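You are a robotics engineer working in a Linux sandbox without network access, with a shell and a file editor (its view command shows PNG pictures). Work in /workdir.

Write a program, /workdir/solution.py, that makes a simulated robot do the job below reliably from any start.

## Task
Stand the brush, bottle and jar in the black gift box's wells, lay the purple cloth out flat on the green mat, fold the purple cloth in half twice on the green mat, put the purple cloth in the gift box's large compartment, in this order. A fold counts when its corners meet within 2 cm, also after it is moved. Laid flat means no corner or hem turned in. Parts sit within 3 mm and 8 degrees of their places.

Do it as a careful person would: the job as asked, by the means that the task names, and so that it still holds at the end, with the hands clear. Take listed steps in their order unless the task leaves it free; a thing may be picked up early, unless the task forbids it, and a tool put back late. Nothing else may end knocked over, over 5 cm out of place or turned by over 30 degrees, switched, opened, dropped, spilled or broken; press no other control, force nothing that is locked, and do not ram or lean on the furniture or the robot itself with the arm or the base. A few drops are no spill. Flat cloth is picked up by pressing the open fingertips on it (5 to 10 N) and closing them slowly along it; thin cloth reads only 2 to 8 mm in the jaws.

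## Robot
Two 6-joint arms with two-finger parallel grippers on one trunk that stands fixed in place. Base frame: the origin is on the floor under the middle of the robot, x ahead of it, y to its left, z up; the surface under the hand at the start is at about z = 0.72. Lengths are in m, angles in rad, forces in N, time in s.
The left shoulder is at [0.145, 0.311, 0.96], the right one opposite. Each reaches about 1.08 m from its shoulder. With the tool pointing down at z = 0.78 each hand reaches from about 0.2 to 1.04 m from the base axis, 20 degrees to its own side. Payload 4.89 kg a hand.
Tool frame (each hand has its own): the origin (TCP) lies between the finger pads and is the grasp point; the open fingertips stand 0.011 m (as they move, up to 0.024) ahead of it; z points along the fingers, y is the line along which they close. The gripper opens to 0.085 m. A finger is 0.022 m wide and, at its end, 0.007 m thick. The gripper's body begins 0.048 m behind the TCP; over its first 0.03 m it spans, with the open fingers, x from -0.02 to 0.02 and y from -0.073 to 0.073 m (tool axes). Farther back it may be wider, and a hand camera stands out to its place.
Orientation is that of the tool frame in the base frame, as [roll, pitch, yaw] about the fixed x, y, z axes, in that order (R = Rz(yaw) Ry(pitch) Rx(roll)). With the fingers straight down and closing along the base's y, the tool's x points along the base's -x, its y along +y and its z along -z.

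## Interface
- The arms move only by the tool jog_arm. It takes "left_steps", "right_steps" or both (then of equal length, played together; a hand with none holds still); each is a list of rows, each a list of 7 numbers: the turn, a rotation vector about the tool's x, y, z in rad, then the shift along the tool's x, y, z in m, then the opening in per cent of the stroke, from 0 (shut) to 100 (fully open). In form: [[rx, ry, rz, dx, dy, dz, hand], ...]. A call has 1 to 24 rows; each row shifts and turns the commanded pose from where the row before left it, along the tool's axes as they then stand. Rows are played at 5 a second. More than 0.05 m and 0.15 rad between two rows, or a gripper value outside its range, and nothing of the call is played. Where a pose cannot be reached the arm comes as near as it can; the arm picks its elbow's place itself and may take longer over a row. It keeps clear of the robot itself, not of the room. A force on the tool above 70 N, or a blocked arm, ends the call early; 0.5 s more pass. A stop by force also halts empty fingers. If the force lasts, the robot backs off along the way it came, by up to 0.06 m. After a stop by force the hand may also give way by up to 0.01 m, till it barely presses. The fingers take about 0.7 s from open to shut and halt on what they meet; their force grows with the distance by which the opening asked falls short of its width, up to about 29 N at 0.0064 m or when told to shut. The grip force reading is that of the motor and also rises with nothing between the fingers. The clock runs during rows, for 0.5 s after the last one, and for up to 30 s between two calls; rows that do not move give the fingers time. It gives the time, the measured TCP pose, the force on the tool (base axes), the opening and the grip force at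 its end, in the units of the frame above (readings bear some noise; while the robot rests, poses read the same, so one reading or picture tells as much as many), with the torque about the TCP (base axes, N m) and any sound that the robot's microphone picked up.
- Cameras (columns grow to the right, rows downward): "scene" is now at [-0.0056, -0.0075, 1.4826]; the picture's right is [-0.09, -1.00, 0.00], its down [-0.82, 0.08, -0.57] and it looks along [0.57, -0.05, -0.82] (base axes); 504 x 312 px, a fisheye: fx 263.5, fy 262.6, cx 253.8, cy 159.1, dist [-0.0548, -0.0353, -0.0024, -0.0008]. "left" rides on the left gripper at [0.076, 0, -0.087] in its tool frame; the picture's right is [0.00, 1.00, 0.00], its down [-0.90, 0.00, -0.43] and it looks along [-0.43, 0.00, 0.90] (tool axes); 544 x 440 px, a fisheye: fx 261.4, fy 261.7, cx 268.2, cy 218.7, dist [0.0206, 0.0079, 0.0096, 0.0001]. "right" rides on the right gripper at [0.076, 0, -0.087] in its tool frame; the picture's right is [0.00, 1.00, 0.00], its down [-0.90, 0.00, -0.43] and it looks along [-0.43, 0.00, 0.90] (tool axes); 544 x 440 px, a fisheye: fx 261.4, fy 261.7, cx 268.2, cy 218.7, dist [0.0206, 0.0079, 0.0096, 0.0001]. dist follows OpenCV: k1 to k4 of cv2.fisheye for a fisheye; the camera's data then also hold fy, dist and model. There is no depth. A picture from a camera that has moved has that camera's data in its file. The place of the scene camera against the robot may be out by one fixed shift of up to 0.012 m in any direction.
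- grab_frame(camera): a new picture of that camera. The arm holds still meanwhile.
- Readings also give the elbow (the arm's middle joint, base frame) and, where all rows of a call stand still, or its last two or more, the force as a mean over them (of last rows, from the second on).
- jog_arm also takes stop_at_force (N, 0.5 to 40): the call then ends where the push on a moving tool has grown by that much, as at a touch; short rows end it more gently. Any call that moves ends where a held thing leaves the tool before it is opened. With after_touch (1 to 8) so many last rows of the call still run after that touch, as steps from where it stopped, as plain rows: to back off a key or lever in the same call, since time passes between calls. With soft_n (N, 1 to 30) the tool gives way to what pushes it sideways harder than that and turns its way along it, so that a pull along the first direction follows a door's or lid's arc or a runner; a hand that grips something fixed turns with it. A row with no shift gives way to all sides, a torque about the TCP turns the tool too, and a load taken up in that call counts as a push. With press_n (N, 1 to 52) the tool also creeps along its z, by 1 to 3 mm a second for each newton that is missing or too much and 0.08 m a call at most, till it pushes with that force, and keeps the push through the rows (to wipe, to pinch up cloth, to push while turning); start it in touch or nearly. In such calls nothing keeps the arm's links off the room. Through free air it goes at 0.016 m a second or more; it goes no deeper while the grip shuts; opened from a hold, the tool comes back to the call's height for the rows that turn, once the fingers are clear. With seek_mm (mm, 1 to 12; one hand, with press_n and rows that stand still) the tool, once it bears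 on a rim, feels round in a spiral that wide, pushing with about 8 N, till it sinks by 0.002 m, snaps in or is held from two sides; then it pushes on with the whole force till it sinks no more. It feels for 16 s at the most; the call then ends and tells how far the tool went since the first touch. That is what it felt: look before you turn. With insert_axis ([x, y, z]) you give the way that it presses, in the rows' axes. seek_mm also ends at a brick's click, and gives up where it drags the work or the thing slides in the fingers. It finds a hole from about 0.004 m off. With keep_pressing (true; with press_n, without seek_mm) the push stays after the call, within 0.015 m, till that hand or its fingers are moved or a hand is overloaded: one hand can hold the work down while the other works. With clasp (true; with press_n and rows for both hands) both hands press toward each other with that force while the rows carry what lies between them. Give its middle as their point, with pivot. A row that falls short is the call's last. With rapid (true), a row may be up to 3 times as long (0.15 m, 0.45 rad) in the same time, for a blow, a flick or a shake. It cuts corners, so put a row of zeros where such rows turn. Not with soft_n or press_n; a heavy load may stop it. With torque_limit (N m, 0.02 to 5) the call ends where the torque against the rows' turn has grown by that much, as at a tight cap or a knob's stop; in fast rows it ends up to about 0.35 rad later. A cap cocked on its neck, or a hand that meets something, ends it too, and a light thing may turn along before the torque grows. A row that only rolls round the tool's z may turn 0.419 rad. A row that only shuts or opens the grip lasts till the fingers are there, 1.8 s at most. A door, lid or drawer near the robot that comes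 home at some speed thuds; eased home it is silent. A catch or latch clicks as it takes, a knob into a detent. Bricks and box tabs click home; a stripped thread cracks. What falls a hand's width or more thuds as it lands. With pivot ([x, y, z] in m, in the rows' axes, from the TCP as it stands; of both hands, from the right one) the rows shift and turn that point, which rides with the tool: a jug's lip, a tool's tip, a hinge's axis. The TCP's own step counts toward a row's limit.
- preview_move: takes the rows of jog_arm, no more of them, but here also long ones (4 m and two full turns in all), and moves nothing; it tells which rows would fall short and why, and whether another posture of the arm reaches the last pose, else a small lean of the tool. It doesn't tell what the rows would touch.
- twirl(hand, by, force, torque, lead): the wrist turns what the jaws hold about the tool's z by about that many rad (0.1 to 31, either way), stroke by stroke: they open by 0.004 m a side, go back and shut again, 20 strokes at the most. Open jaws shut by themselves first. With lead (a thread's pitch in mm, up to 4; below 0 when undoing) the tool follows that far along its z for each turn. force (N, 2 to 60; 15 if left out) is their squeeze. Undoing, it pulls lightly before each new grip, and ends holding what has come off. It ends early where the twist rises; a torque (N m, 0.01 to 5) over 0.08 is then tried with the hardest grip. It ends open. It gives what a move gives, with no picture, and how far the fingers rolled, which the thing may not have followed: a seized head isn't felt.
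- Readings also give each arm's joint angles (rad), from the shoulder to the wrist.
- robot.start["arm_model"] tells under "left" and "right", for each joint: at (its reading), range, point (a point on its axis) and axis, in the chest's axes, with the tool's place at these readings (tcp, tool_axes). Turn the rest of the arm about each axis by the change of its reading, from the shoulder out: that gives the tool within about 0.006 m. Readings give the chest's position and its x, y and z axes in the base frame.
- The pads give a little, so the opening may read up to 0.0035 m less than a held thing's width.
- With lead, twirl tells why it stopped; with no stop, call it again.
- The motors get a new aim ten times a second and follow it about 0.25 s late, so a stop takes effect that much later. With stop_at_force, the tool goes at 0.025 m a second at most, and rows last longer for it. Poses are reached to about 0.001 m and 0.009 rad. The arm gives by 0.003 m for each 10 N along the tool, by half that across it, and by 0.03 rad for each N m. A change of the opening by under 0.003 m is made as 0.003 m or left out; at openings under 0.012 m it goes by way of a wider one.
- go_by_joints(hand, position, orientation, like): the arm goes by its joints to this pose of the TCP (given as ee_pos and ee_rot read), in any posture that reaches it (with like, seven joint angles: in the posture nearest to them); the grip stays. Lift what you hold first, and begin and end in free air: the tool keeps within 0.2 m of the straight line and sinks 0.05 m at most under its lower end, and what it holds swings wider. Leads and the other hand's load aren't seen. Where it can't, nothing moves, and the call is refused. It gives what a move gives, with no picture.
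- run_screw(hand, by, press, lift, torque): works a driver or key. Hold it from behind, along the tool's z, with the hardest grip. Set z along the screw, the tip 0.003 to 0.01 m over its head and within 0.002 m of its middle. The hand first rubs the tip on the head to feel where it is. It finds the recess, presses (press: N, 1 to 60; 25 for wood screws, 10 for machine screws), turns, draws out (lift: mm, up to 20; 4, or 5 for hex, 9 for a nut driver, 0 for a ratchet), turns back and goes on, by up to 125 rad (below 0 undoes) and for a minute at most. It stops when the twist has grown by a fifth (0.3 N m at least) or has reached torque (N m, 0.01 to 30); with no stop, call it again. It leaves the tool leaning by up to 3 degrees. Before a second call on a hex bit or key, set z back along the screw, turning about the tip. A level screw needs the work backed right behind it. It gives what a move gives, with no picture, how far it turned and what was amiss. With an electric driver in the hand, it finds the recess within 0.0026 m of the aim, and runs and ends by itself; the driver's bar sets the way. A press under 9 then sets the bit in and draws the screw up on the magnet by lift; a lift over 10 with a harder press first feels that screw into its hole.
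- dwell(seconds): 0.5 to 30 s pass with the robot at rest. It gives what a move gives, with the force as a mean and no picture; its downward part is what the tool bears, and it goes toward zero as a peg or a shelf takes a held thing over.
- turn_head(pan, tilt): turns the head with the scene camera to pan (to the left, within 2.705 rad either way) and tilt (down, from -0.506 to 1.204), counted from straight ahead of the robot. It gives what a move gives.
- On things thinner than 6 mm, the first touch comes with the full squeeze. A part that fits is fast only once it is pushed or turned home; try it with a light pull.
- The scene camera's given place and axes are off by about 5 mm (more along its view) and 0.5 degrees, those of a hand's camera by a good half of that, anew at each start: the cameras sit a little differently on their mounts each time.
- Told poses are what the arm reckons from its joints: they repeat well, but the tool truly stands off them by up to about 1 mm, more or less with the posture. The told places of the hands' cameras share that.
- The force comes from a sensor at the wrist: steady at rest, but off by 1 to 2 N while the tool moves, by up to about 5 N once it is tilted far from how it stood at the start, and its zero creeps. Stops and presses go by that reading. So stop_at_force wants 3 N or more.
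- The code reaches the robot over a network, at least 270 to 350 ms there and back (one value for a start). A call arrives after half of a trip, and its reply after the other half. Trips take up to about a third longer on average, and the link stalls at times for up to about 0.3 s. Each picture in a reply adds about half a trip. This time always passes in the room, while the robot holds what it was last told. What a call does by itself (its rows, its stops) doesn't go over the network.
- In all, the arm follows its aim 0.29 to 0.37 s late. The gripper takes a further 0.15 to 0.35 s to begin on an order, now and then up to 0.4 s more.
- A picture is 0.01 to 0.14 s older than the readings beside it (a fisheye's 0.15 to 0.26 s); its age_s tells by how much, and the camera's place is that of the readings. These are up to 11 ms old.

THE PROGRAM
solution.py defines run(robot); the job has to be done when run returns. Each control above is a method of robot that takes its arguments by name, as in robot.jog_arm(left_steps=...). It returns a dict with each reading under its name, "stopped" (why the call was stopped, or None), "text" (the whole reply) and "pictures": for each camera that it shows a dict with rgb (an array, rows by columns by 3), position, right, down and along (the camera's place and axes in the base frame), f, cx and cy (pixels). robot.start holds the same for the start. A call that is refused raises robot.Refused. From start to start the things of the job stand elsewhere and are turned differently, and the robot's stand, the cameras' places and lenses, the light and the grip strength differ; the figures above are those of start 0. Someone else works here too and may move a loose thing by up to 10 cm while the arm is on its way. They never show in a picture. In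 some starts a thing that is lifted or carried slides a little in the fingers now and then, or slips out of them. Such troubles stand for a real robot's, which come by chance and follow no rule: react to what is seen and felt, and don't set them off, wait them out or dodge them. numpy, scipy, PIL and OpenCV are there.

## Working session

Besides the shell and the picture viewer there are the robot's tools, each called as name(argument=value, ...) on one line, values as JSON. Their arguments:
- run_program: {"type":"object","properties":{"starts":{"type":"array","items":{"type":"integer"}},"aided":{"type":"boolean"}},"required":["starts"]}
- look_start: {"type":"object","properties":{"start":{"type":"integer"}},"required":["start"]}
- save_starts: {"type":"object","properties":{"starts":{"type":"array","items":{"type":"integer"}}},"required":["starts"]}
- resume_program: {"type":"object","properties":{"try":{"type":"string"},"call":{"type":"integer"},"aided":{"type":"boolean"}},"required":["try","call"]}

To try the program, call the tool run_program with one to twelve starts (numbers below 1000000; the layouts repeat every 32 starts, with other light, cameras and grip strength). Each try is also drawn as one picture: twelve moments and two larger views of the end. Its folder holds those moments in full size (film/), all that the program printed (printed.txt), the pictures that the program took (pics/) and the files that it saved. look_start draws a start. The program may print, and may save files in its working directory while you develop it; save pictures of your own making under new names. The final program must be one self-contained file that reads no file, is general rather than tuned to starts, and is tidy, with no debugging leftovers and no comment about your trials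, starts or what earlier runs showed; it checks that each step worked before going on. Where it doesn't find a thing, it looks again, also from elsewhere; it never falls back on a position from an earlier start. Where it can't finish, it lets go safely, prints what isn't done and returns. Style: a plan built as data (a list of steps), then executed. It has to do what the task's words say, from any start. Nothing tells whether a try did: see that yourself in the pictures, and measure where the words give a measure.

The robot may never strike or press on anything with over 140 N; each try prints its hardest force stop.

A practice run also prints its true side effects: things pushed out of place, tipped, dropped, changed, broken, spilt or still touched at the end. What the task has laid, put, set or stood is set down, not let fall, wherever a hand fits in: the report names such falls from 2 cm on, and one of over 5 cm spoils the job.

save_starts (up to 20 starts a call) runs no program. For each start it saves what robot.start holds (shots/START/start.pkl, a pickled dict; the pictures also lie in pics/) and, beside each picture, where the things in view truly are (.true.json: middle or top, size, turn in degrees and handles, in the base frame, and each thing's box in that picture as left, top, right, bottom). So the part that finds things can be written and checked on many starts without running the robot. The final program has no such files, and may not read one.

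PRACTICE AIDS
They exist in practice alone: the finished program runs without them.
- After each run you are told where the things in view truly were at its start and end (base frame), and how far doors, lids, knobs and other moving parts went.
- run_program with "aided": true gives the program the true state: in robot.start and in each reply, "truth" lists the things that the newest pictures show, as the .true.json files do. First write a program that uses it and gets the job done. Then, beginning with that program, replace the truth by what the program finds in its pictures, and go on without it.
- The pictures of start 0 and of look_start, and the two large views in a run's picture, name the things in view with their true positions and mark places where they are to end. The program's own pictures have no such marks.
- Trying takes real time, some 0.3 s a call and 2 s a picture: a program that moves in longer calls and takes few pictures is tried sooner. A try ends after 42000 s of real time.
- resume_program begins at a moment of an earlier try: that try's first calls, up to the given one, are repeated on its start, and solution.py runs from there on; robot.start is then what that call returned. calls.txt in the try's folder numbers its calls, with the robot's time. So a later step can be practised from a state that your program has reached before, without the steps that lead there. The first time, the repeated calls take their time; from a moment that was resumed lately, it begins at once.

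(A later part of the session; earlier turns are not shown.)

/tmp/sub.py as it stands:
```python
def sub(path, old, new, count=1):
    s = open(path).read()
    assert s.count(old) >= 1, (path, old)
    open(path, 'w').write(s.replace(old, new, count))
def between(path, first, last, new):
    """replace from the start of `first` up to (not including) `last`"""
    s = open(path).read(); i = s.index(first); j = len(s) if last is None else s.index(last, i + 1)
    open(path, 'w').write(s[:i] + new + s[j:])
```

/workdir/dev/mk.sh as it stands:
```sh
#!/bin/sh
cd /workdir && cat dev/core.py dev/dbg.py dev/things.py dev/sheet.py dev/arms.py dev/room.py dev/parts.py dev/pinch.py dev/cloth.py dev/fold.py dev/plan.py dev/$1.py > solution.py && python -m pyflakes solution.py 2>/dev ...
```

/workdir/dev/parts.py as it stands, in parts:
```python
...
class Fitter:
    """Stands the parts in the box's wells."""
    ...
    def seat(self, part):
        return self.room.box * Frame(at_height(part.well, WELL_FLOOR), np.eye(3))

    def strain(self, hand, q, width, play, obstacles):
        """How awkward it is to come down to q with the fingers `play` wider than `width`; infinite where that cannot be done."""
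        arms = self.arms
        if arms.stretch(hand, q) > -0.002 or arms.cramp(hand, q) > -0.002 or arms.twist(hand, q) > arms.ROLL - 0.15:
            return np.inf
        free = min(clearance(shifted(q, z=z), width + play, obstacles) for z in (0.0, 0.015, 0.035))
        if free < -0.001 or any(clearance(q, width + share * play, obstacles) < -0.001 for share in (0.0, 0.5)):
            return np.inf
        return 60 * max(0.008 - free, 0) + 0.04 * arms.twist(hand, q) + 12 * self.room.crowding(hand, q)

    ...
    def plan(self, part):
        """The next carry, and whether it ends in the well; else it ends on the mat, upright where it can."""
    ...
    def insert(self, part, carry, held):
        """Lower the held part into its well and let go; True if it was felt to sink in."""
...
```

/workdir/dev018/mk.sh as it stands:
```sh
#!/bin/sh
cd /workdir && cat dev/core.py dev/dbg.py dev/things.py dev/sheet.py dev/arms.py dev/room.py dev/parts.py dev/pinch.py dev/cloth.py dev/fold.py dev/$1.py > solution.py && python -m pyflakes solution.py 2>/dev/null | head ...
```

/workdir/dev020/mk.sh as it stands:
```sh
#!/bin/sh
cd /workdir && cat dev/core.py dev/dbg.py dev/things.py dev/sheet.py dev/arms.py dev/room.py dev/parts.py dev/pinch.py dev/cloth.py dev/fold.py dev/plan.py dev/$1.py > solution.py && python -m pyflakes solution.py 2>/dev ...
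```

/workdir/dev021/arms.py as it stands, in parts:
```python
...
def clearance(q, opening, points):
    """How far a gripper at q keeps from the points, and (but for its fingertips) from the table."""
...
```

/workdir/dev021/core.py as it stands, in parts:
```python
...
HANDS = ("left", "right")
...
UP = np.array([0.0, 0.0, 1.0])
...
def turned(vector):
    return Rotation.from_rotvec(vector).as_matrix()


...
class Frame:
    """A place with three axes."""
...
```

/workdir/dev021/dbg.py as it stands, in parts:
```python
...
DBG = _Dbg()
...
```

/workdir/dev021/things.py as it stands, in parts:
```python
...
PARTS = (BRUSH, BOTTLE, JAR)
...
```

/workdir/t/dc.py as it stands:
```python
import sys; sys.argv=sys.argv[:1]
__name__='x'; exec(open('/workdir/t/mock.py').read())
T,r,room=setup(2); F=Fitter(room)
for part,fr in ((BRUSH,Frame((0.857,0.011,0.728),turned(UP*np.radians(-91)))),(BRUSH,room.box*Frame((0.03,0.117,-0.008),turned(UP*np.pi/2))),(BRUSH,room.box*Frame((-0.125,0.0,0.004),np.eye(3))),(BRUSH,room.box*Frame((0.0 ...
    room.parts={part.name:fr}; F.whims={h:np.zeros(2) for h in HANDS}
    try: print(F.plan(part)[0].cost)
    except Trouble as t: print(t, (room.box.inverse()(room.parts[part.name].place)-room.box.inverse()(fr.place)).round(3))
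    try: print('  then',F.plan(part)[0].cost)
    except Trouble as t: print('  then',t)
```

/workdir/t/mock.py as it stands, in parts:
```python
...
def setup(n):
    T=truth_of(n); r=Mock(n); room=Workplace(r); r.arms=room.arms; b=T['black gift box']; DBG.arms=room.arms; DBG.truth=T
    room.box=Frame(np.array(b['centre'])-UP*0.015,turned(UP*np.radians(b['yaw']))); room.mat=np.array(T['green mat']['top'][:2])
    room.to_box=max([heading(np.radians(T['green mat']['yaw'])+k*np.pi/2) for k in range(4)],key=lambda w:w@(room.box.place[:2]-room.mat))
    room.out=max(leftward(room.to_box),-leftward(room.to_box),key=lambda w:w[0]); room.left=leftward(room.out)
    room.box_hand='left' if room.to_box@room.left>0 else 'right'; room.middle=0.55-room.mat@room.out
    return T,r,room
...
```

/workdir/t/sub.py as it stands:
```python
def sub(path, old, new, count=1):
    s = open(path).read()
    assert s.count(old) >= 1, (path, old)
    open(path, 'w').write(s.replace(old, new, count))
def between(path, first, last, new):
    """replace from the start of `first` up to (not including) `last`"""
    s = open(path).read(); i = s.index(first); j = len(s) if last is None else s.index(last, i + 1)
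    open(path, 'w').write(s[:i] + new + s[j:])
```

```bash
cd /workdir && python - <<'EOF'
import sys; sys.path.insert(0,'/workdir/t')
from sub import *
sub('dev/parts.py',"any(clearance(q, width + share * play, obstacles) < -0.001 for share in (0.0, 0.5)):","any(clearance(q, width + gap, obstacles) < -0.001 for gap in np.arange(-0.005, play, 0.008)):")
sub('t/dc.py',"for part,fr in (","room.box=Frame((0.758,0.18,0.728),turned(UP*np.radians(-93)))\nfor part,fr in (")
EOF
sh dev/mk.sh e16; python t/dc.py; cat > t/plans.py <<'EOF'
import sys; A=sys.argv[1:]; sys.argv=sys.argv[:1]
__name__='x'; exec(open('/workdir/t/mock.py').read())
for n in range(32):
    T,r,room=setup(n); F=Fitter(room); F.whims={h:np.zeros(2) for h in HANDS}; out=[]
    if not all(DBG.NAMES[p.name] in T for p in PARTS): print(n,'unseen'); continue
    for p in PARTS:
        t=T[DBG.NAMES[p.name]]; ax=turned(UP*np.radians(t.get('yaw',0)))
        if t['tilt']>45: continue
        room.parts[p.name]=Frame(np.array(t['centre'])-UP*p.height/2,ax)
    for p in PARTS:
        if p.name not in room.parts: continue
        t0=time.time()
        try: c,h=F.plan(p); out.append('%s %.2f %s %.1fs'%(p.name,c.cost,h,time.time()-t0))
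        except Trouble as t: out.append(str(t))
        room.parts[p.name]=F.seat(p)
    print(n,*out)
EOF
python t/plans.py
```

```text
there was no room to grip the brush [0.03  0.002 0.   ]
  then 0.03362071286650417
there was no room to grip the brush [0.01  0.028 0.   ]
  then 0.21633909015959393
there was no room to grip the brush [0.03  0.002 0.   ]
  then 0.6674369679247523
0.7862589916468603
  then 0.7862589916468603
0.18445739051639065
  then 0.18445739051639065
there was no room to grip the bottle [0.01  0.028 0.   ]
  then 0.24676839817548993
0 unseen
1 brush 0.42 True 0.6s bottle 0.01 True 1.4s jar 0.19 True 1.4s
2 brush 0.27 True 0.2s bottle 0.01 True 1.2s jar 0.23 True 1.4s
3 brush 0.04 True 0.4s jar 0.05 True 1.2s
4 brush 0.08 True 1.2s bottle 0.38 True 1.2s jar 0.28 True 1.8s
5 brush 0.50 True 0.6s bottle 0.12 True 1.1s jar 0.01 True 2.5s
6 brush 0.45 True 0.7s bottle 0.25 True 0.8s jar 0.25 True 0.6s
7 brush 0.08 True 1.0s bottle 0.00 True 2.1s jar 0.16 True 1.1s
8 brush 0.04 True 0.5s bottle 0.01 True 1.4s jar 0.08 True 1.5s
9 brush 0.09 True 1.3s bottle 0.25 True 2.0s jar 0.48 True 1.0s
10 brush 0.07 True 0.4s jar 0.05 True 1.3s
11 brush 0.61 True 0.2s bottle 0.13 True 0.9s jar 0.42 True 0.9s
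12 brush 0.51 True 0.8s bottle 0.24 True 1.3s jar 0.04 True 1.4s
13 brush 0.34 True 1.3s bottle 0.25 True 1.9s jar 0.14 True 1.3s
14 brush 0.06 True 1.2s bottle 0.12 True 2.4s jar 0.13 True 1.7s
15 brush 0.31 True 0.5s bottle 0.00 True 1.4s jar 0.06 True 1.6s
16 brush 0.05 True 0.7s bottle 0.39 True 0.7s jar 1.06 True 1.0s
17 brush 0.28 True 0.6s bottle 0.01 True 1.6s jar 0.05 True 1.6s
18 brush 0.04 True 1.2s bottle 0.38 True 1.6s jar 0.08 True 1.3s
19 brush 0.20 True 0.5s bottle 0.53 True 0.4s jar 0.23 True 1.3s
20 brush 0.25 True 0.4s bottle 0.01 True 1.5s jar 0.06 True 1.7s
21 brush 0.56 True 0.7s bottle 0.24 True 1.5s jar 0.41 True 1.6s
22 brush 0.23 True 0.6s bottle 0.01 True 2.4s jar 0.31 True 1.6s
23 brush 0.29 True 0.8s bottle 0.24 True 1.1s jar 0.72 True 1.6s
24 brush 0.58 True 0.2s bottle 0.00 True 1.2s jar 0.01 True 1.8s
25 brush 0.29 True 0.5s bottle 0.01 True 1.4s jar 0.15 True 0.8s
26 brush 0.05 True 1.0s bottle 0.01 True 1.5s jar 0.06 True 1.8s
27 brush 0.18 True 0.8s bottle 0.00 True 1.6s jar 0.06 True 1.5s
28 brush 0.08 True 1.0s bottle 0.38 True 0.9s jar 0.98 True 1.4s
29 brush 0.06 True 0.7s bottle 0.00 True 1.3s jar 0.14 True 1.5s
30 brush 0.06 True 0.7s bottle 0.00 True 1.7s jar 0.19 True 1.2s
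31 brush 0.07 True 1.0s bottle 0.01 True 1.6s jar 0.04 True 1.6s
```

```bash
cd /workdir && cp dev/*.py dev021/ && sh dev/mk.sh e16 && python t/mock.py 4 3 | cut -c1-200
```

```text
4 ok 0 t 281 flat 0.373 0.00 | iron 0.061 0.00 | f1 0.037 0.00 | f2 0.041 0.15 | stow 0.295 0.00 short 0 work [0.5  0.05] mat [0.44 0.01] [ 0.47 -0.  ] 7
3 ok 0 t 330 flat 0.079 0.24 | iron 0.061 0.32 | f1 0.014 0.42 | f2 0.041 0.27 | stow 0.286 0.22 short 0 work [ 0.55 -0.33] mat [ 0.76 -0.31] [ 0.73 -0.27] 8
```

run_program(starts=[34,64,69,70,72,73,75,76,78,79,81,84], aided=true)

```text
start 34: the program ran to its end; ended at 793 s after 329 calls; force stops 0; side effects: none; picture: runs/021_start34/film.png
truly, at the start (base frame, m): black gift box middle [0.751, 0.199, 0.743], turned -89.0 degrees; velvet brush middle [0.921, -0.079, 0.743], turned -91.0 degrees; cleaner bottle middle [0.915, 0.138, 0.766], turned 170.0 degrees; stylus gel jar middle [0.907, 0.207, 0.74], turned 146.0 degrees; purple cloth middle [0.583, -0.651, 0.74], its own corners [[0.691, -0.626, 0.721], [0.602, -0.651, 0.721], [0.52, -0.732, 0.721], [0.613, -0.59, 0.75]], 18% lying open; green mat top [0.81, -0.31, 0.72], turned 90.0 degrees; gift box's large compartment top [0.751, 0.244, 0.732], turned -89.0 degrees; paperback book middle [0.578, 0.58, 0.93], turned 90.0 degrees; paperback book middle [0.583, 0.582, 0.906], turned 94.0 degrees; paperback book middle [0.578, 0.577, 0.879], turned 91.0 degrees; paperback book middle [0.578, 0.578, 0.852], turned 91.0 degrees; orange t-shirt middle [0.509, 0.302, 0.752], its own corners (two of the hem, then the upper outer ends) [[0.505, 0.381, 0.721], [0.513, 0.309, 0.721], [0.411, 0.253, 0.721], [0.586, 0.357, 0.721]], the middle of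 its top edge [0.487, 0.218, 0.725], 20% lying open
truly, at the end (base frame, m): black gift box middle [0.759, 0.214, 0.743], turned -90.0 degrees; velvet brush middle [0.791, 0.118, 0.751], turned -90.0 degrees; cleaner bottle middle [0.698, 0.14, 0.774], turned 165.0 degrees; stylus gel jar middle [0.698, 0.094, 0.748], turned 62.0 degrees; purple cloth middle [0.764, 0.258, 0.738], its own corners [[0.851, 0.204, 0.736], [0.85, 0.214, 0.737], [0.832, 0.186, 0.737], [0.835, 0.193, 0.739]], 27% lying open; green mat top [0.81, -0.31, 0.72], turned 90.0 degrees; gift box's large compartment top [0.759, 0.259, 0.732], turned -90.0 degrees; paperback book middle [0.578, 0.58, 0.93], turned 90.0 degrees; paperback book middle [0.583, 0.582, 0.906], turned 94.0 degrees; paperback book middle [0.578, 0.577, 0.879], turned 91.0 degrees; paperback book middle [0.578, 0.578, 0.852], turned 91.0 degrees; orange t-shirt middle [0.509, 0.302, 0.752], its own corners (two of the hem, then the upper outer ends) [[0.505, 0.381, 0.721], [0.513, 0.309, 0.721], [0.411, 0.253, 0.721], [0.586, 0.357, 0.721]], the middle of its top edge [0.487, 0.218, 0.725], 20% lying open
Done.

start 64: the program ran to its end; ended at 927 s after 365 calls; force stops 0; side effects: none; picture: runs/021_start64/film.png
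truly, at the start (base frame, m): black gift box middle [0.73, 0.13, 0.743], turned 90.0 degrees; velvet brush middle [0.896, -0.034, 0.742], turned 61.0 degrees; cleaner bottle middle [0.88, 0.171, 0.766], turned -15.0 degrees; stylus gel jar middle [0.912, 0.237, 0.74], turned 135.0 degrees; purple cloth middle [0.537, -0.596, 0.741], its own corners [[0.641, -0.587, 0.721], [0.548, -0.605, 0.721], [0.419, -0.675, 0.73], [0.581, -0.542, 0.73]], 18% lying open; green mat top [0.76, -0.26, 0.72], turned 90.0 degrees; gift box's large compartment top [0.73, 0.085, 0.732], turned 90.0 degrees; care set board middle [0.785, 0.13, 0.724], turned 90.0 degrees; orange t-shirt middle [0.459, 0.352, 0.752], its own corners (two of the hem, then the upper outer ends) [[0.455, 0.431, 0.721], [0.463, 0.359, 0.721], [0.361, 0.303, 0.721], [0.536, 0.407, 0.721]], the middle of its top edge [0.437, 0.268, 0.725], 20% lying open
truly, at the end (base frame, m): black gift box middle [0.712, 0.103, 0.743], turned 90.0 degrees; velvet brush middle [0.677, 0.198, 0.751], turned 90.0 degrees; cleaner bottle middle [0.773, 0.113, 0.748], turned -35.0 degrees; stylus gel jar middle [0.771, 0.224, 0.748], turned 56.0 degrees; purple cloth middle [0.75, -0.177, 0.723], its own corners [[0.604, -0.305, 0.721], [0.868, -0.322, 0.738], [0.893, -0.048, 0.721], [0.62, -0.026, 0.727]], 92% lying open; green mat top [0.76, -0.26, 0.72], turned 90.0 degrees; gift box's large compartment top [0.712, 0.058, 0.732], turned 90.0 degrees; care set board middle [0.785, 0.13, 0.724], turned 90.0 degrees

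start 69: the program ran to its end; ended at 1334 s after 539 calls; force stops 3, the hardest at 87 N; side effects: none; picture: runs/021_start69/film.png
truly, at the start (base frame, m): black gift box middle [0.716, 0.2, 0.743], turned -4.0 degrees; velvet brush middle [0.897, 0.027, 0.743], turned 179.0 degrees; cleaner bottle middle [0.891, -0.09, 0.758], turned -97.0 degrees; stylus gel jar middle [0.808, 0.011, 0.74], turned -163.0 degrees; purple cloth middle [0.555, -0.628, 0.739], its own corners [[0.661, -0.62, 0.725], [0.546, -0.628, 0.721], [0.469, -0.739, 0.721], [0.613, -0.571, 0.721]], 23% lying open; green mat top [0.76, -0.31, 0.72], turned 90.0 degrees; gift box's large compartment top [0.671, 0.202, 0.732], turned -4.0 degrees; orange t-shirt middle [0.459, 0.302, 0.752], its own corners (two of the hem, then the upper outer ends) [[0.455, 0.381, 0.721], [0.463, 0.309, 0.721], [0.361, 0.253, 0.721], [0.536, 0.357, 0.721]], the middle of its top edge [0.437, 0.218, 0.725], 20% lying open; care set board middle [0.78, 0.104, 0.724], turned 89.0 degrees
truly, at the end (base frame, m): black gift box middle [0.746, 0.202, 0.743], turned 4.0 degrees; velvet brush middle [0.838, 0.242, 0.751], turned 4.0 degrees; cleaner bottle middle [0.823, 0.147, 0.774], turned -71.0 degrees; stylus gel jar middle [0.869, 0.151, 0.748], turned -153.0 degrees; purple cloth middle [0.671, 0.214, 0.744], its own corners [[0.72, 0.297, 0.743], [0.72, 0.296, 0.745], [0.748, 0.256, 0.748], [0.72, 0.278, 0.733]], 24% lying open; green mat top [0.76, -0.31, 0.72], turned 90.0 degrees; gift box's large compartment top [0.701, 0.199, 0.732], turned 4.0 degrees; paperback book middle [0.528, 0.58, 0.93], turned 90.0 degrees; paperback book middle [0.533, 0.582, 0.906],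 turned 94.0 degrees; paperback book middle [0.528, 0.577, 0.879], turned 91.0 degrees; paperback book middle [0.528, 0.578, 0.852], turned 91.0 degrees; orange t-shirt middle [0.459, 0.302, 0.752], its own corners (two of the hem, then the upper outer ends) [[0.455, 0.381, 0.721], [0.463, 0.309, 0.721], [0.361, 0.253, 0.721], [0.536, 0.357, 0.721]], the middle of its top edge [0.437, 0.218, 0.725], 20% lying open
stand the brush in its well: the fingers met something on the way to the brush
fold the purple cloth in half again: the fingers did not catch the line of the fold
see that the parts still stand in their wells: there was no room to grip the brush
see that the parts still stand in their wells: the gift box could not be measured
see that the parts still stand in their wells: the gift box could not be measured
see that the parts still stand in their wells: the gift box could not be measured
Not done: see that the parts still stand in their wells

start 70: the program ran to its end; ended at 1193 s after 457 calls; force stops 0; side effects: none; picture: runs/021_start70/film.png
truly, at the start (base frame, m): black gift box middle [0.563, -0.51, 0.743], turned 175.0 degrees; velvet brush middle [0.354, -0.377, 0.743], turned -169.0 degrees; cleaner bottle middle [0.32, -0.554, 0.766], turned 84.0 degrees; stylus gel jar middle [0.283, -0.6, 0.74], turned -83.0 degrees; purple cloth middle [0.705, 0.205, 0.742], its own corners [[0.595, 0.204, 0.725], [0.707, 0.201, 0.721], [0.806, 0.305, 0.722], [0.643, 0.17, 0.751]], 20% lying open; green mat top [0.44, -0.09, 0.72], turned -90.0 degrees; gift box's large compartment top [0.608, -0.515, 0.732], turned 175.0 degrees; care set board middle [0.412, -0.515, 0.724], turned -92.0 degrees; orange t-shirt middle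 [0.741, -0.702, 0.752], its own corners (two of the hem, then the upper outer ends) [[0.745, -0.781, 0.721], [0.737, -0.709, 0.721], [0.839, -0.653, 0.721], [0.664, -0.757, 0.721]], the middle of its top edge [0.763, -0.618, 0.725], 20% lying open
truly, at the end (base frame, m): black gift box middle [0.566, -0.513, 0.743], turned 173.0 degrees; velvet brush middle [0.467, -0.535, 0.751], turned -7.0 degrees; cleaner bottle middle [0.5, -0.445, 0.774], turned 129.0 degrees; stylus gel jar middle [0.454, -0.439, 0.748], turned -36.0 degrees; purple cloth middle [0.608, -0.516, 0.737], its own corners [[0.674, -0.594, 0.735], [0.671, -0.586, 0.737], [0.676, -0.583, 0.737], [0.679, -0.576, 0.734]], 27% lying open; green mat top [0.44, -0.09, 0.72], turned -90.0 degrees; gift box's large compartment top [0.611, -0.518, 0.732], turned 173.0 degrees
truly, parts that move: white carton left bottom flap turns from 90 (shut) to 0 (open) degrees: 0 at the start, 0 to 0 on the way, 0 at the end; white carton back bottom flap turns from 90 (shut) to 0 (open) degrees: 0 at the start, 0 to 0 on the way, 0 at the end; white carton front bottom flap turns from 90 (shut) to 0 (open) degrees: 0 at the start, 0 to 0 on the way, 0 at the end
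stand the brush in its well: it slipped from the fingers
stand the brush in its well: it slipped from the fingers
stand the brush in its well: the fingers met something on the way to the brush
stand the brush in its well: the fingers met something on the way to the brush
Done.

start 72: the program ran to its end; ended at 971 s after 383 calls; force stops 0; side effects: none; picture: runs/021_start72/film.png
truly, at the start (base frame, m): black gift box middle [0.733, 0.214, 0.743], turned 86.0 degrees; velvet brush middle [0.896, 0.095, 0.743], turned -147.0 degrees; cleaner bottle middle [0.894, 0.18, 0.766], turned -3.0 degrees; stylus gel jar middle [0.899, 0.253, 0.74], turned -101.0 degrees; purple cloth middle [0.455, -0.531, 0.737], its own corners [[0.56, -0.538, 0.766], [0.45, -0.533, 0.721], [0.385, -0.631, 0.721], [0.499, -0.439, 0.721]], 24% lying open; green mat top [0.76, -0.21, 0.72], turned 90.0 degrees; gift box's large compartment top [0.73, 0.169, 0.732], turned 86.0 degrees; care set board middle [0.788, 0.21, 0.724], turned 86.0 degrees; orange t-shirt middle [0.459, 0.402, 0.752], its own corners (two of the hem, then the upper outer ends) [[0.455, 0.481, 0.721], [0.463, 0.409, 0.721], [0.361, 0.353, 0.721], [0.536, 0.457, 0.721]], the middle of its top edge [0.437, 0.318, 0.725], 20% lying open
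truly, at the end (base frame, m): black gift box middle [0.733, 0.214, 0.743], turned 86.0 degrees; velvet brush middle [0.706, 0.311, 0.751], turned -94.0 degrees; cleaner bottle middle [0.798, 0.283, 0.774], turned 1.0 degrees; stylus gel jar middle [0.802, 0.328, 0.748], turned -21.0 degrees; purple cloth middle [0.739, 0.17, 0.738], its own corners [[0.802, 0.099, 0.733], [0.781, 0.094, 0.744], [0.811, 0.1, 0.736], [0.809, 0.098, 0.736]], 26% lying open; green mat top [0.76, -0.21, 0.72], turned 90.0 degrees; gift box's large compartment top [0.73, 0.169, 0.732], turned 86.0 degrees; paperback book middle [0.528, 0.68, 0.93], turned 90.0 degrees; paperback book middle [0.533, 0.682, 0.906], turned 94.0 degrees; paperback book middle [0.528, 0.677, 0.879], turned 91.0 degrees; paperback book middle [0.528, 0.678, 0.852], turned 91.0 degrees; orange t-shirt middle [0.459, 0.402, 0.752], its own corners (two of the hem, then the upper outer ends) [[0.455, 0.481, 0.721], [0.463, 0.409, 0.721], [0.361, 0.353, 0.721], [0.536, 0.457, 0.721]], the middle of its top edge [0.437, 0.318, 0.725], 20% lying open
fold the purple cloth in half again: the fingers did not catch the line of the fold
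Done.

start 73: the program ran to its end; ended at 931 s after 366 calls; force stops 0; side effects: none; picture: runs/021_start73/film.png
truly, at the start (base frame, m): black gift box middle [0.562, -0.319, 0.743], turned 156.0 degrees; velvet brush middle [0.337, -0.239, 0.743], turned -16.0 degrees; cleaner bottle middle [0.335, -0.392, 0.766], turned -95.0 degrees; stylus gel jar middle [0.329, -0.471, 0.74], turned -95.0 degrees; purple cloth middle [0.7, 0.307, 0.743], its own corners [[0.605, 0.272, 0.721], [0.705, 0.296, 0.721], [0.753, 0.392, 0.725], [0.719, 0.233, 0.721]], 18% lying open; green mat top [0.44, 0.01, 0.72], turned -90.0 degrees; gift box's large compartment top [0.604, -0.337, 0.732], turned 156.0 degrees; care set board middle [0.456, -0.357, 0.724], turned -95.0 degrees
truly, at the end (base frame, m): black gift box middle [0.562, -0.319, 0.743], turned 156.0 degrees; velvet brush middle [0.462, -0.312, 0.751], turned -23.0 degrees; cleaner bottle middle [0.52, -0.234, 0.774], turned -58.0 degrees; stylus gel jar middle [0.476, -0.216, 0.748], turned 100.0 degrees; purple cloth middle [0.56, 0.107, 0.722], its own corners [[0.406, -0.035, 0.721], [0.439, 0.245, 0.721], [0.704, 0.249, 0.725], [0.696, -0.043, 0.722]], 97% lying open; green mat top [0.44, 0.01, 0.72], turned -90.0 degrees; gift box's large compartment top [0.604, -0.337, 0.732], turned 156.0 degrees; care set board middle [0.456, -0.357, 0.724], turned -95.0 degrees
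truly, parts that move: white carton back bottom flap turns from 90 (shut) to 0 (open) degrees: 0 at the start, 0 to 0 on the way, 0 at the end; white carton front bottom flap turns from 90 (shut) to 0 (open) degrees: 0 at the start, 0 to 0 on the way, 0 at the end; white carton left bottom flap turns from 90 (shut) to 0 (open) degrees: 0 at the start, 0 to 0 on the way, 0 at the end

start 75: the program ran to its end; ended at 1108 s after 429 calls; force stops 0; side effects: none; picture: runs/021_start75/film.png
truly, at the start (base frame, m): black gift box middle [0.755, 0.155, 0.743], turned -110.0 degrees; velvet brush middle [0.935, 0.031, 0.743], turned 22.0 degrees; cleaner bottle middle [0.922, 0.14, 0.766], turned 69.0 degrees; stylus gel jar middle [0.95, 0.212, 0.74], turned 85.0 degrees; purple cloth middle [0.585, -0.658, 0.743], its own corners [[0.685, -0.625, 0.721], [0.587, -0.652, 0.721], [0.546, -0.729, 0.734], [0.57, -0.58, 0.721]], 21% lying open; green mat top [0.81, -0.31, 0.72], turned 90.0 degrees; gift box's large compartment top [0.771, 0.197, 0.732], turned -110.0 degrees; paperback book middle [0.578, 0.58, 0.93], turned 90.0 degrees; paperback book middle [0.583, 0.582, 0.906], turned 94.0 degrees; paperback book middle [0.578, 0.577, 0.879], turned 91.0 degrees; paperback book middle [0.578, 0.578, 0.852], turned 91.0 degrees; orange t-shirt middle [0.509, 0.302, 0.752], its own corners (two of the hem, then the upper outer ends) [[0.505, 0.381, 0.721], [0.513, 0.309, 0.721], [0.411, 0.253, 0.721], [0.586, 0.357, 0.721]], the middle of its top edge [0.487, 0.218, 0.725], 20% lying open
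truly, at the end (base frame, m): black gift box middle [0.76, 0.156, 0.743], turned -113.0 degrees; velvet brush middle [0.755, 0.055, 0.751], turned 68.0 degrees; cleaner bottle middle [0.676, 0.112, 0.774], turned 64.0 degrees; stylus gel jar middle [0.658, 0.068, 0.748], turned -53.0 degrees; purple cloth middle [0.778, 0.196, 0.743], its own corners [[0.726, 0.285, 0.733], [0.723, 0.274, 0.734], [0.757, 0.252, 0.736], [0.772, 0.293, 0.733]], 25% lying open; green mat top [0.81, -0.31, 0.72], turned 90.0 degrees; gift box's large compartment top [0.778, 0.197, 0.732], turned -113.0 degrees; paperback book middle [0.578, 0.58, 0.93], turned 90.0 degrees; paperback book middle [0.583, 0.582, 0.906], turned 94.0 degrees; paperback book middle [0.578, 0.577, 0.879], turned 91.0 degrees; paperback book middle [0.578, 0.578, 0.852], turned 91.0 degrees; orange t-shirt middle [0.509, 0.302, 0.752], its own corners (two of the hem, then the upper outer ends) [[0.505, 0.381, 0.721], [0.513, 0.309, 0.721], [0.411, 0.253, 0.721], [0.586, 0.357, 0.721]], the middle of its top edge [0.487, 0.218, 0.725], 20% lying open
Done.

start 76: the program ran to its end; ended at 1003 s after 380 calls; force stops 0; side effects: none; picture: runs/021_start76/film.png
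truly, at the start (base frame, m): black gift box middle [0.503, -0.361, 0.743], turned -81.0 degrees; velvet brush middle [0.355, -0.332, 0.743], turned -159.0 degrees; cleaner bottle middle [0.338, -0.432, 0.766], turned -81.0 degrees; stylus gel jar middle [0.383, -0.474, 0.74], turned -109.0 degrees; purple cloth middle [0.71, 0.349, 0.739], its own corners [[0.59, 0.335, 0.721], [0.709, 0.337, 0.721], [0.804, 0.45, 0.726], [0.687, 0.289, 0.721]], 26% lying open; green mat top [0.44, 0.01, 0.72], turned -90.0 degrees; gift box's large compartment top [0.496, -0.317, 0.732], turned -81.0 degrees; care set board middle [0.448, -0.37, 0.724], turned -81.0 degrees; orange t-shirt middle [0.74, -0.602, 0.752], its own corners (two of the hem, then the upper outer ends) [[0.745, -0.681, 0.721], [0.737, -0.609, 0.721], [0.839, -0.553, 0.721], [0.664, -0.657, 0.721]], the middle of its top edge [0.763, -0.519, 0.725], 20% lying open; paperback book middle [0.671, -0.88, 0.93], turned -90.0 degrees; paperback book middle [0.671, -0.878, 0.852], turned -89.0 degrees
truly, at the end (base frame, m): black gift box middle [0.503, -0.362, 0.743], turned -81.0 degrees; velvet brush middle [0.551, -0.451, 0.751], turned -81.0 degrees; cleaner bottle middle [0.455, -0.443, 0.774], turned -71.0 degrees; stylus gel jar middle [0.462, -0.49, 0.748], turned -155.0 degrees; purple cloth middle [0.504, -0.314, 0.736], its own corners [[0.567, -0.235, 0.738], [0.571, -0.24, 0.737], [0.562, -0.235, 0.743], [0.557, -0.233, 0.733]], 27% lying open; green mat top [0.44, 0.01, 0.72], turned -90.0 degrees; gift box's large compartment top [0.496, -0.317, 0.732], turned -81.0 degrees
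truly, parts that move: white carton back bottom flap turns from 90 (shut) to 0 (open) degrees: 0 at the start, 0 to 0 on the way, 0 at the end; white carton front bottom flap turns from 90 (shut) to 0 (open) degrees: 0 at the start, 0 to 0 on the way, 0 at the end; white carton left bottom flap turns from 90 (shut) to 0 (open) degrees: 0 at the start, 0 to 0 on the way, 0 at the end
Done.

start 78: the program ran to its end; ended at 1085 s after 433 calls; force stops 0; side effects: none; picture: runs/021_start78/film.png
truly, at the start (base frame, m): black gift box middle [0.574, -0.353, 0.743], turned -175.0 degrees; velvet brush middle [0.323, -0.197, 0.741], turned -50.0 degrees; cleaner bottle middle [0.349, -0.296, 0.766], turned 68.0 degrees; stylus gel jar middle [0.374, -0.445, 0.74], turned 74.0 degrees; purple cloth middle [0.662, 0.319, 0.74], its own corners [[0.547, 0.291, 0.721], [0.669, 0.296, 0.721], [0.74, 0.419, 0.721], [0.655, 0.259, 0.723]], 20% lying open; green mat top [0.44, 0.01, 0.72], turned -90.0 degrees; gift box's large compartment top [0.618, -0.349, 0.732], turned -175.0 degrees; care set board middle [0.446, -0.363, 0.724], turned -87.0 degrees; orange t-shirt middle [0.741, -0.602, 0.752], its own corners (two of the hem, then the upper outer ends) [[0.745, -0.681, 0.721], [0.737, -0.609, 0.721], [0.839, -0.553, 0.721], [0.664, -0.657, 0.721]], the middle of its top edge [0.763, -0.518, 0.725], 20% lying open
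truly, at the end (base frame, m): black gift box middle [0.574, -0.352, 0.743], turned -175.0 degrees; velvet brush middle [0.482, -0.395, 0.751], turned -175.0 degrees; cleaner bottle middle [0.496, -0.299, 0.774], turned 71.0 degrees; stylus gel jar middle [0.449, -0.303, 0.748], turned 104.0 degrees; purple cloth middle [0.594, -0.363, 0.743], its own corners [[0.582, -0.273, 0.746], [0.691, -0.336, 0.733], [0.677, -0.277, 0.737], [0.651, -0.315, 0.752]], 29% lying open; green mat top [0.44, 0.01, 0.72], turned -90.0 degrees; gift box's large compartment top [0.619, -0.349, 0.732], turned -175.0 degrees
truly, parts that move: white carton back bottom flap turns from 90 (shut) to 0 (open) degrees: 0 at the start, 0 to 0 on the way, 0 at the end; white carton front bottom flap turns from 90 (shut) to 0 (open) degrees: 0 at the start, 0 to 0 on the way, 0 at the end; white carton left bottom flap turns from 90 (shut) to 0 (open) degrees: 0 at the start, 0 to 0 on the way, 0 at the end
stand the brush in its well: the brush has been moved
stand the brush in its well: it slipped from the fingers
put the purple cloth in the large compartment: the purple cloth does not lie wholly in the compartment
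put the purple cloth in the large compartment: the purple cloth does not lie wholly in the compartment
Done.

start 79: the program ran to its end; ended at 1238 s after 494 calls; force stops 0; side effects: none; picture: runs/021_start79/film.png
truly, at the start (base frame, m): black gift box middle [0.729, 0.055, 0.743], turned 88.0 degrees; velvet brush middle [0.909, -0.053, 0.741], turned 169.0 degrees; cleaner bottle middle [0.89, 0.141, 0.766], turned 42.0 degrees; stylus gel jar middle [0.876, 0.231, 0.74], turned -98.0 degrees; purple cloth middle [0.513, -0.585, 0.741], its own corners [[0.608, -0.535, 0.721], [0.518, -0.57, 0.721], [0.458, -0.697, 0.721], [0.519, -0.522, 0.721]], 21% lying open; green mat top [0.81, -0.26, 0.72], turned 90.0 degrees; gift box's large compartment top [0.727, 0.011, 0.732], turned 88.0 degrees; paperback book middle [0.578, 0.63, 0.93], turned 90.0 degrees; paperback book middle [0.583, 0.632, 0.906], turned 94.0 degrees; paperback book middle [0.578, 0.627, 0.879], turned 91.0 degrees; paperback book middle [0.578, 0.628, 0.852], turned 91.0 degrees; orange t-shirt middle [0.509, 0.352, 0.752], its own corners (two of the hem, then the upper outer ends) [[0.505, 0.431, 0.721], [0.513, 0.359, 0.721], [0.411, 0.303, 0.721], [0.586, 0.407, 0.721]], the middle of its top edge [0.487, 0.268, 0.725], 20% lying open
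truly, at the end (base frame, m): black gift box middle [0.729, 0.056, 0.743], turned 87.0 degrees; velvet brush middle [0.7, 0.152, 0.751], turned -93.0 degrees; cleaner bottle middle [0.792, 0.126, 0.774], turned 45.0 degrees; stylus gel jar middle [0.794, 0.172, 0.748], turned 166.0 degrees; purple cloth middle [0.732, 0.011, 0.738], its own corners [[0.802, -0.062, 0.736], [0.797, -0.065, 0.735], [0.794, -0.063, 0.733], [0.783, -0.06, 0.741]], 25% lying open; green mat top [0.81, -0.26, 0.72], turned 90.0 degrees; gift box's large compartment top [0.727, 0.011, 0.732], turned 87.0 degrees; paperback book middle [0.578, 0.63, 0.93], turned 90.0 degrees; paperback book middle [0.583, 0.632, 0.906], turned 94.0 degrees; paperback book middle [0.578, 0.627, 0.879], turned 91.0 degrees; paperback book middle [0.578, 0.628, 0.852], turned 91.0 degrees; orange t-shirt middle [0.509, 0.352, 0.752], its own corners (two of the hem, then the upper outer ends) [[0.505, 0.431, 0.721], [0.513, 0.359, 0.721], [0.411, 0.303, 0.721], [0.586, 0.407, 0.721]], the middle of its top edge [0.487, 0.268, 0.725], 20% lying open
stand the brush in its well: the fingers met something on the way to the brush
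stand the brush in its well: it slipped from the fingers
stand the brush in its well: it slipped from the fingers
fold the purple cloth in half: the fingers did not catch the line of the fold
fold the purple cloth in half: the purple cloth no longer lies flat on the mat
fold the purple cloth in half: an arm was held up on its way
Done.

start 81: the program ran to its end; ended at 917 s after 347 calls; force stops 0; side effects: none; picture: runs/021_start81/film.png
truly, at the start (base frame, m): black gift box middle [0.712, 0.087, 0.743], turned 97.0 degrees; velvet brush middle [0.908, 0.014, 0.743], turned -146.0 degrees; cleaner bottle middle [0.864, 0.098, 0.766], turned -128.0 degrees; stylus gel jar middle [0.865, 0.203, 0.74], turned -24.0 degrees; purple cloth middle [0.481, -0.613, 0.738], its own corners [[0.6, -0.593, 0.721], [0.478, -0.585, 0.721], [0.41, -0.723, 0.741], [0.5, -0.533, 0.721]], 27% lying open; green mat top [0.76, -0.26, 0.72], turned 90.0 degrees; gift box's large compartment top [0.717, 0.043, 0.732], turned 97.0 degrees; care set board middle [0.767, 0.094, 0.724], turned 97.0 degrees; orange t-shirt middle [0.459, 0.352, 0.752], its own corners (two of the hem, then the upper outer ends) [[0.455, 0.431, 0.721], [0.463, 0.359, 0.721], [0.361, 0.303, 0.721], [0.536, 0.407, 0.721]], the middle of its top edge [0.437, 0.268, 0.725], 20% lying open
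truly, at the end (base frame, m): black gift box middle [0.71, 0.088, 0.743], turned 96.0 degrees; velvet brush middle [0.667, 0.179, 0.751], turned -85.0 degrees; cleaner bottle middle [0.764, 0.167, 0.774], turned -118.0 degrees; stylus gel jar middle [0.758, 0.213, 0.748], turned -101.0 degrees; purple cloth middle [0.716, 0.045, 0.737], its own corners [[0.794, -0.017, 0.74], [0.797, -0.011, 0.734], [0.795, -0.013, 0.733], [0.779, -0.021, 0.733]], 26% lying open; green mat top [0.76, -0.26, 0.72], turned 90.0 degrees; gift box's large compartment top [0.715, 0.044, 0.732], turned 96.0 degrees; paperback book middle [0.528, 0.63, 0.93], turned 90.0 degrees; paperback book middle [0.533, 0.632, 0.906], turned 94.0 degrees; paperback book middle [0.528, 0.627, 0.879], turned 91.0 degrees; paperback book middle [0.528, 0.628, 0.852], turned 91.0 degrees; orange t-shirt middle [0.459, 0.352, 0.752], its own corners (two of the hem, then the upper outer ends) [[0.455, 0.431, 0.721], [0.463, 0.359, 0.721], [0.361, 0.303, 0.721], [0.536, 0.407, 0.721]], the middle of its top edge [0.437, 0.268, 0.725], 20% lying open
Done.

start 84: the program ran to its end; ended at 873 s after 346 calls; force stops 0; side effects: none; picture: runs/021_start84/film.png
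truly, at the start (base frame, m): black gift box middle [0.675, 0.063, 0.743], turned 89.0 degrees; velvet brush middle [0.913, 0.026, 0.741], turned 73.0 degrees; cleaner bottle middle [0.871, 0.209, 0.766], turned 126.0 degrees; stylus gel jar middle [0.811, 0.245, 0.74], turned 2.0 degrees; purple cloth middle [0.501, -0.531, 0.743], its own corners [[0.612, -0.538, 0.726], [0.498, -0.522, 0.721], [0.406, -0.61, 0.722], [0.539, -0.47, 0.721]], 19% lying open; green mat top [0.76, -0.21, 0.72], turned 90.0 degrees; gift box's large compartment top [0.674, 0.018, 0.732], turned 89.0 degrees; paperback book middle [0.528, 0.68, 0.93], turned 90.0 degrees; paperback book middle [0.533, 0.682, 0.906], turned 94.0 degrees; paperback book middle [0.528, 0.677, 0.879], turned 91.0 degrees; paperback book middle [0.528, 0.678, 0.852], turned 91.0 degrees; orange t-shirt middle [0.459, 0.402, 0.752], its own corners (two of the hem, then the upper outer ends) [[0.455, 0.481, 0.721], [0.463, 0.409, 0.721], [0.361, 0.353, 0.721], [0.536, 0.457, 0.721]], the middle of its top edge [0.437, 0.318, 0.725], 20% lying open
truly, at the end (base frame, m): black gift box middle [0.677, 0.074, 0.743], turned 88.0 degrees; velvet brush middle [0.646, 0.17, 0.751], turned 88.0 degrees; cleaner bottle middle [0.74, 0.145, 0.774], turned 114.0 degrees; stylus gel jar middle [0.741, 0.191, 0.748], turned -82.0 degrees; purple cloth middle [0.683, 0.028, 0.736], its own corners [[0.753, -0.042, 0.735], [0.751, -0.04, 0.733], [0.745, -0.049, 0.736], [0.755, -0.039, 0.735]], 28% lying open; green mat top [0.76, -0.21, 0.72], turned 90.0 degrees; gift box's large compartment top [0.675, 0.029, 0.732], turned 88.0 degrees; paperback book middle [0.528, 0.68, 0.93], turned 90.0 degrees; paperback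 book middle [0.533, 0.682, 0.906], turned 94.0 degrees; paperback book middle [0.528, 0.677, 0.879], turned 91.0 degrees; paperback book middle [0.528, 0.678, 0.852], turned 91.0 degrees; orange t-shirt middle [0.459, 0.402, 0.752], its own corners (two of the hem, then the upper outer ends) [[0.455, 0.481, 0.721], [0.463, 0.409, 0.721], [0.361, 0.353, 0.721], [0.536, 0.457, 0.721]], the middle of its top edge [0.437, 0.318, 0.725], 20% lying open
Done.
```

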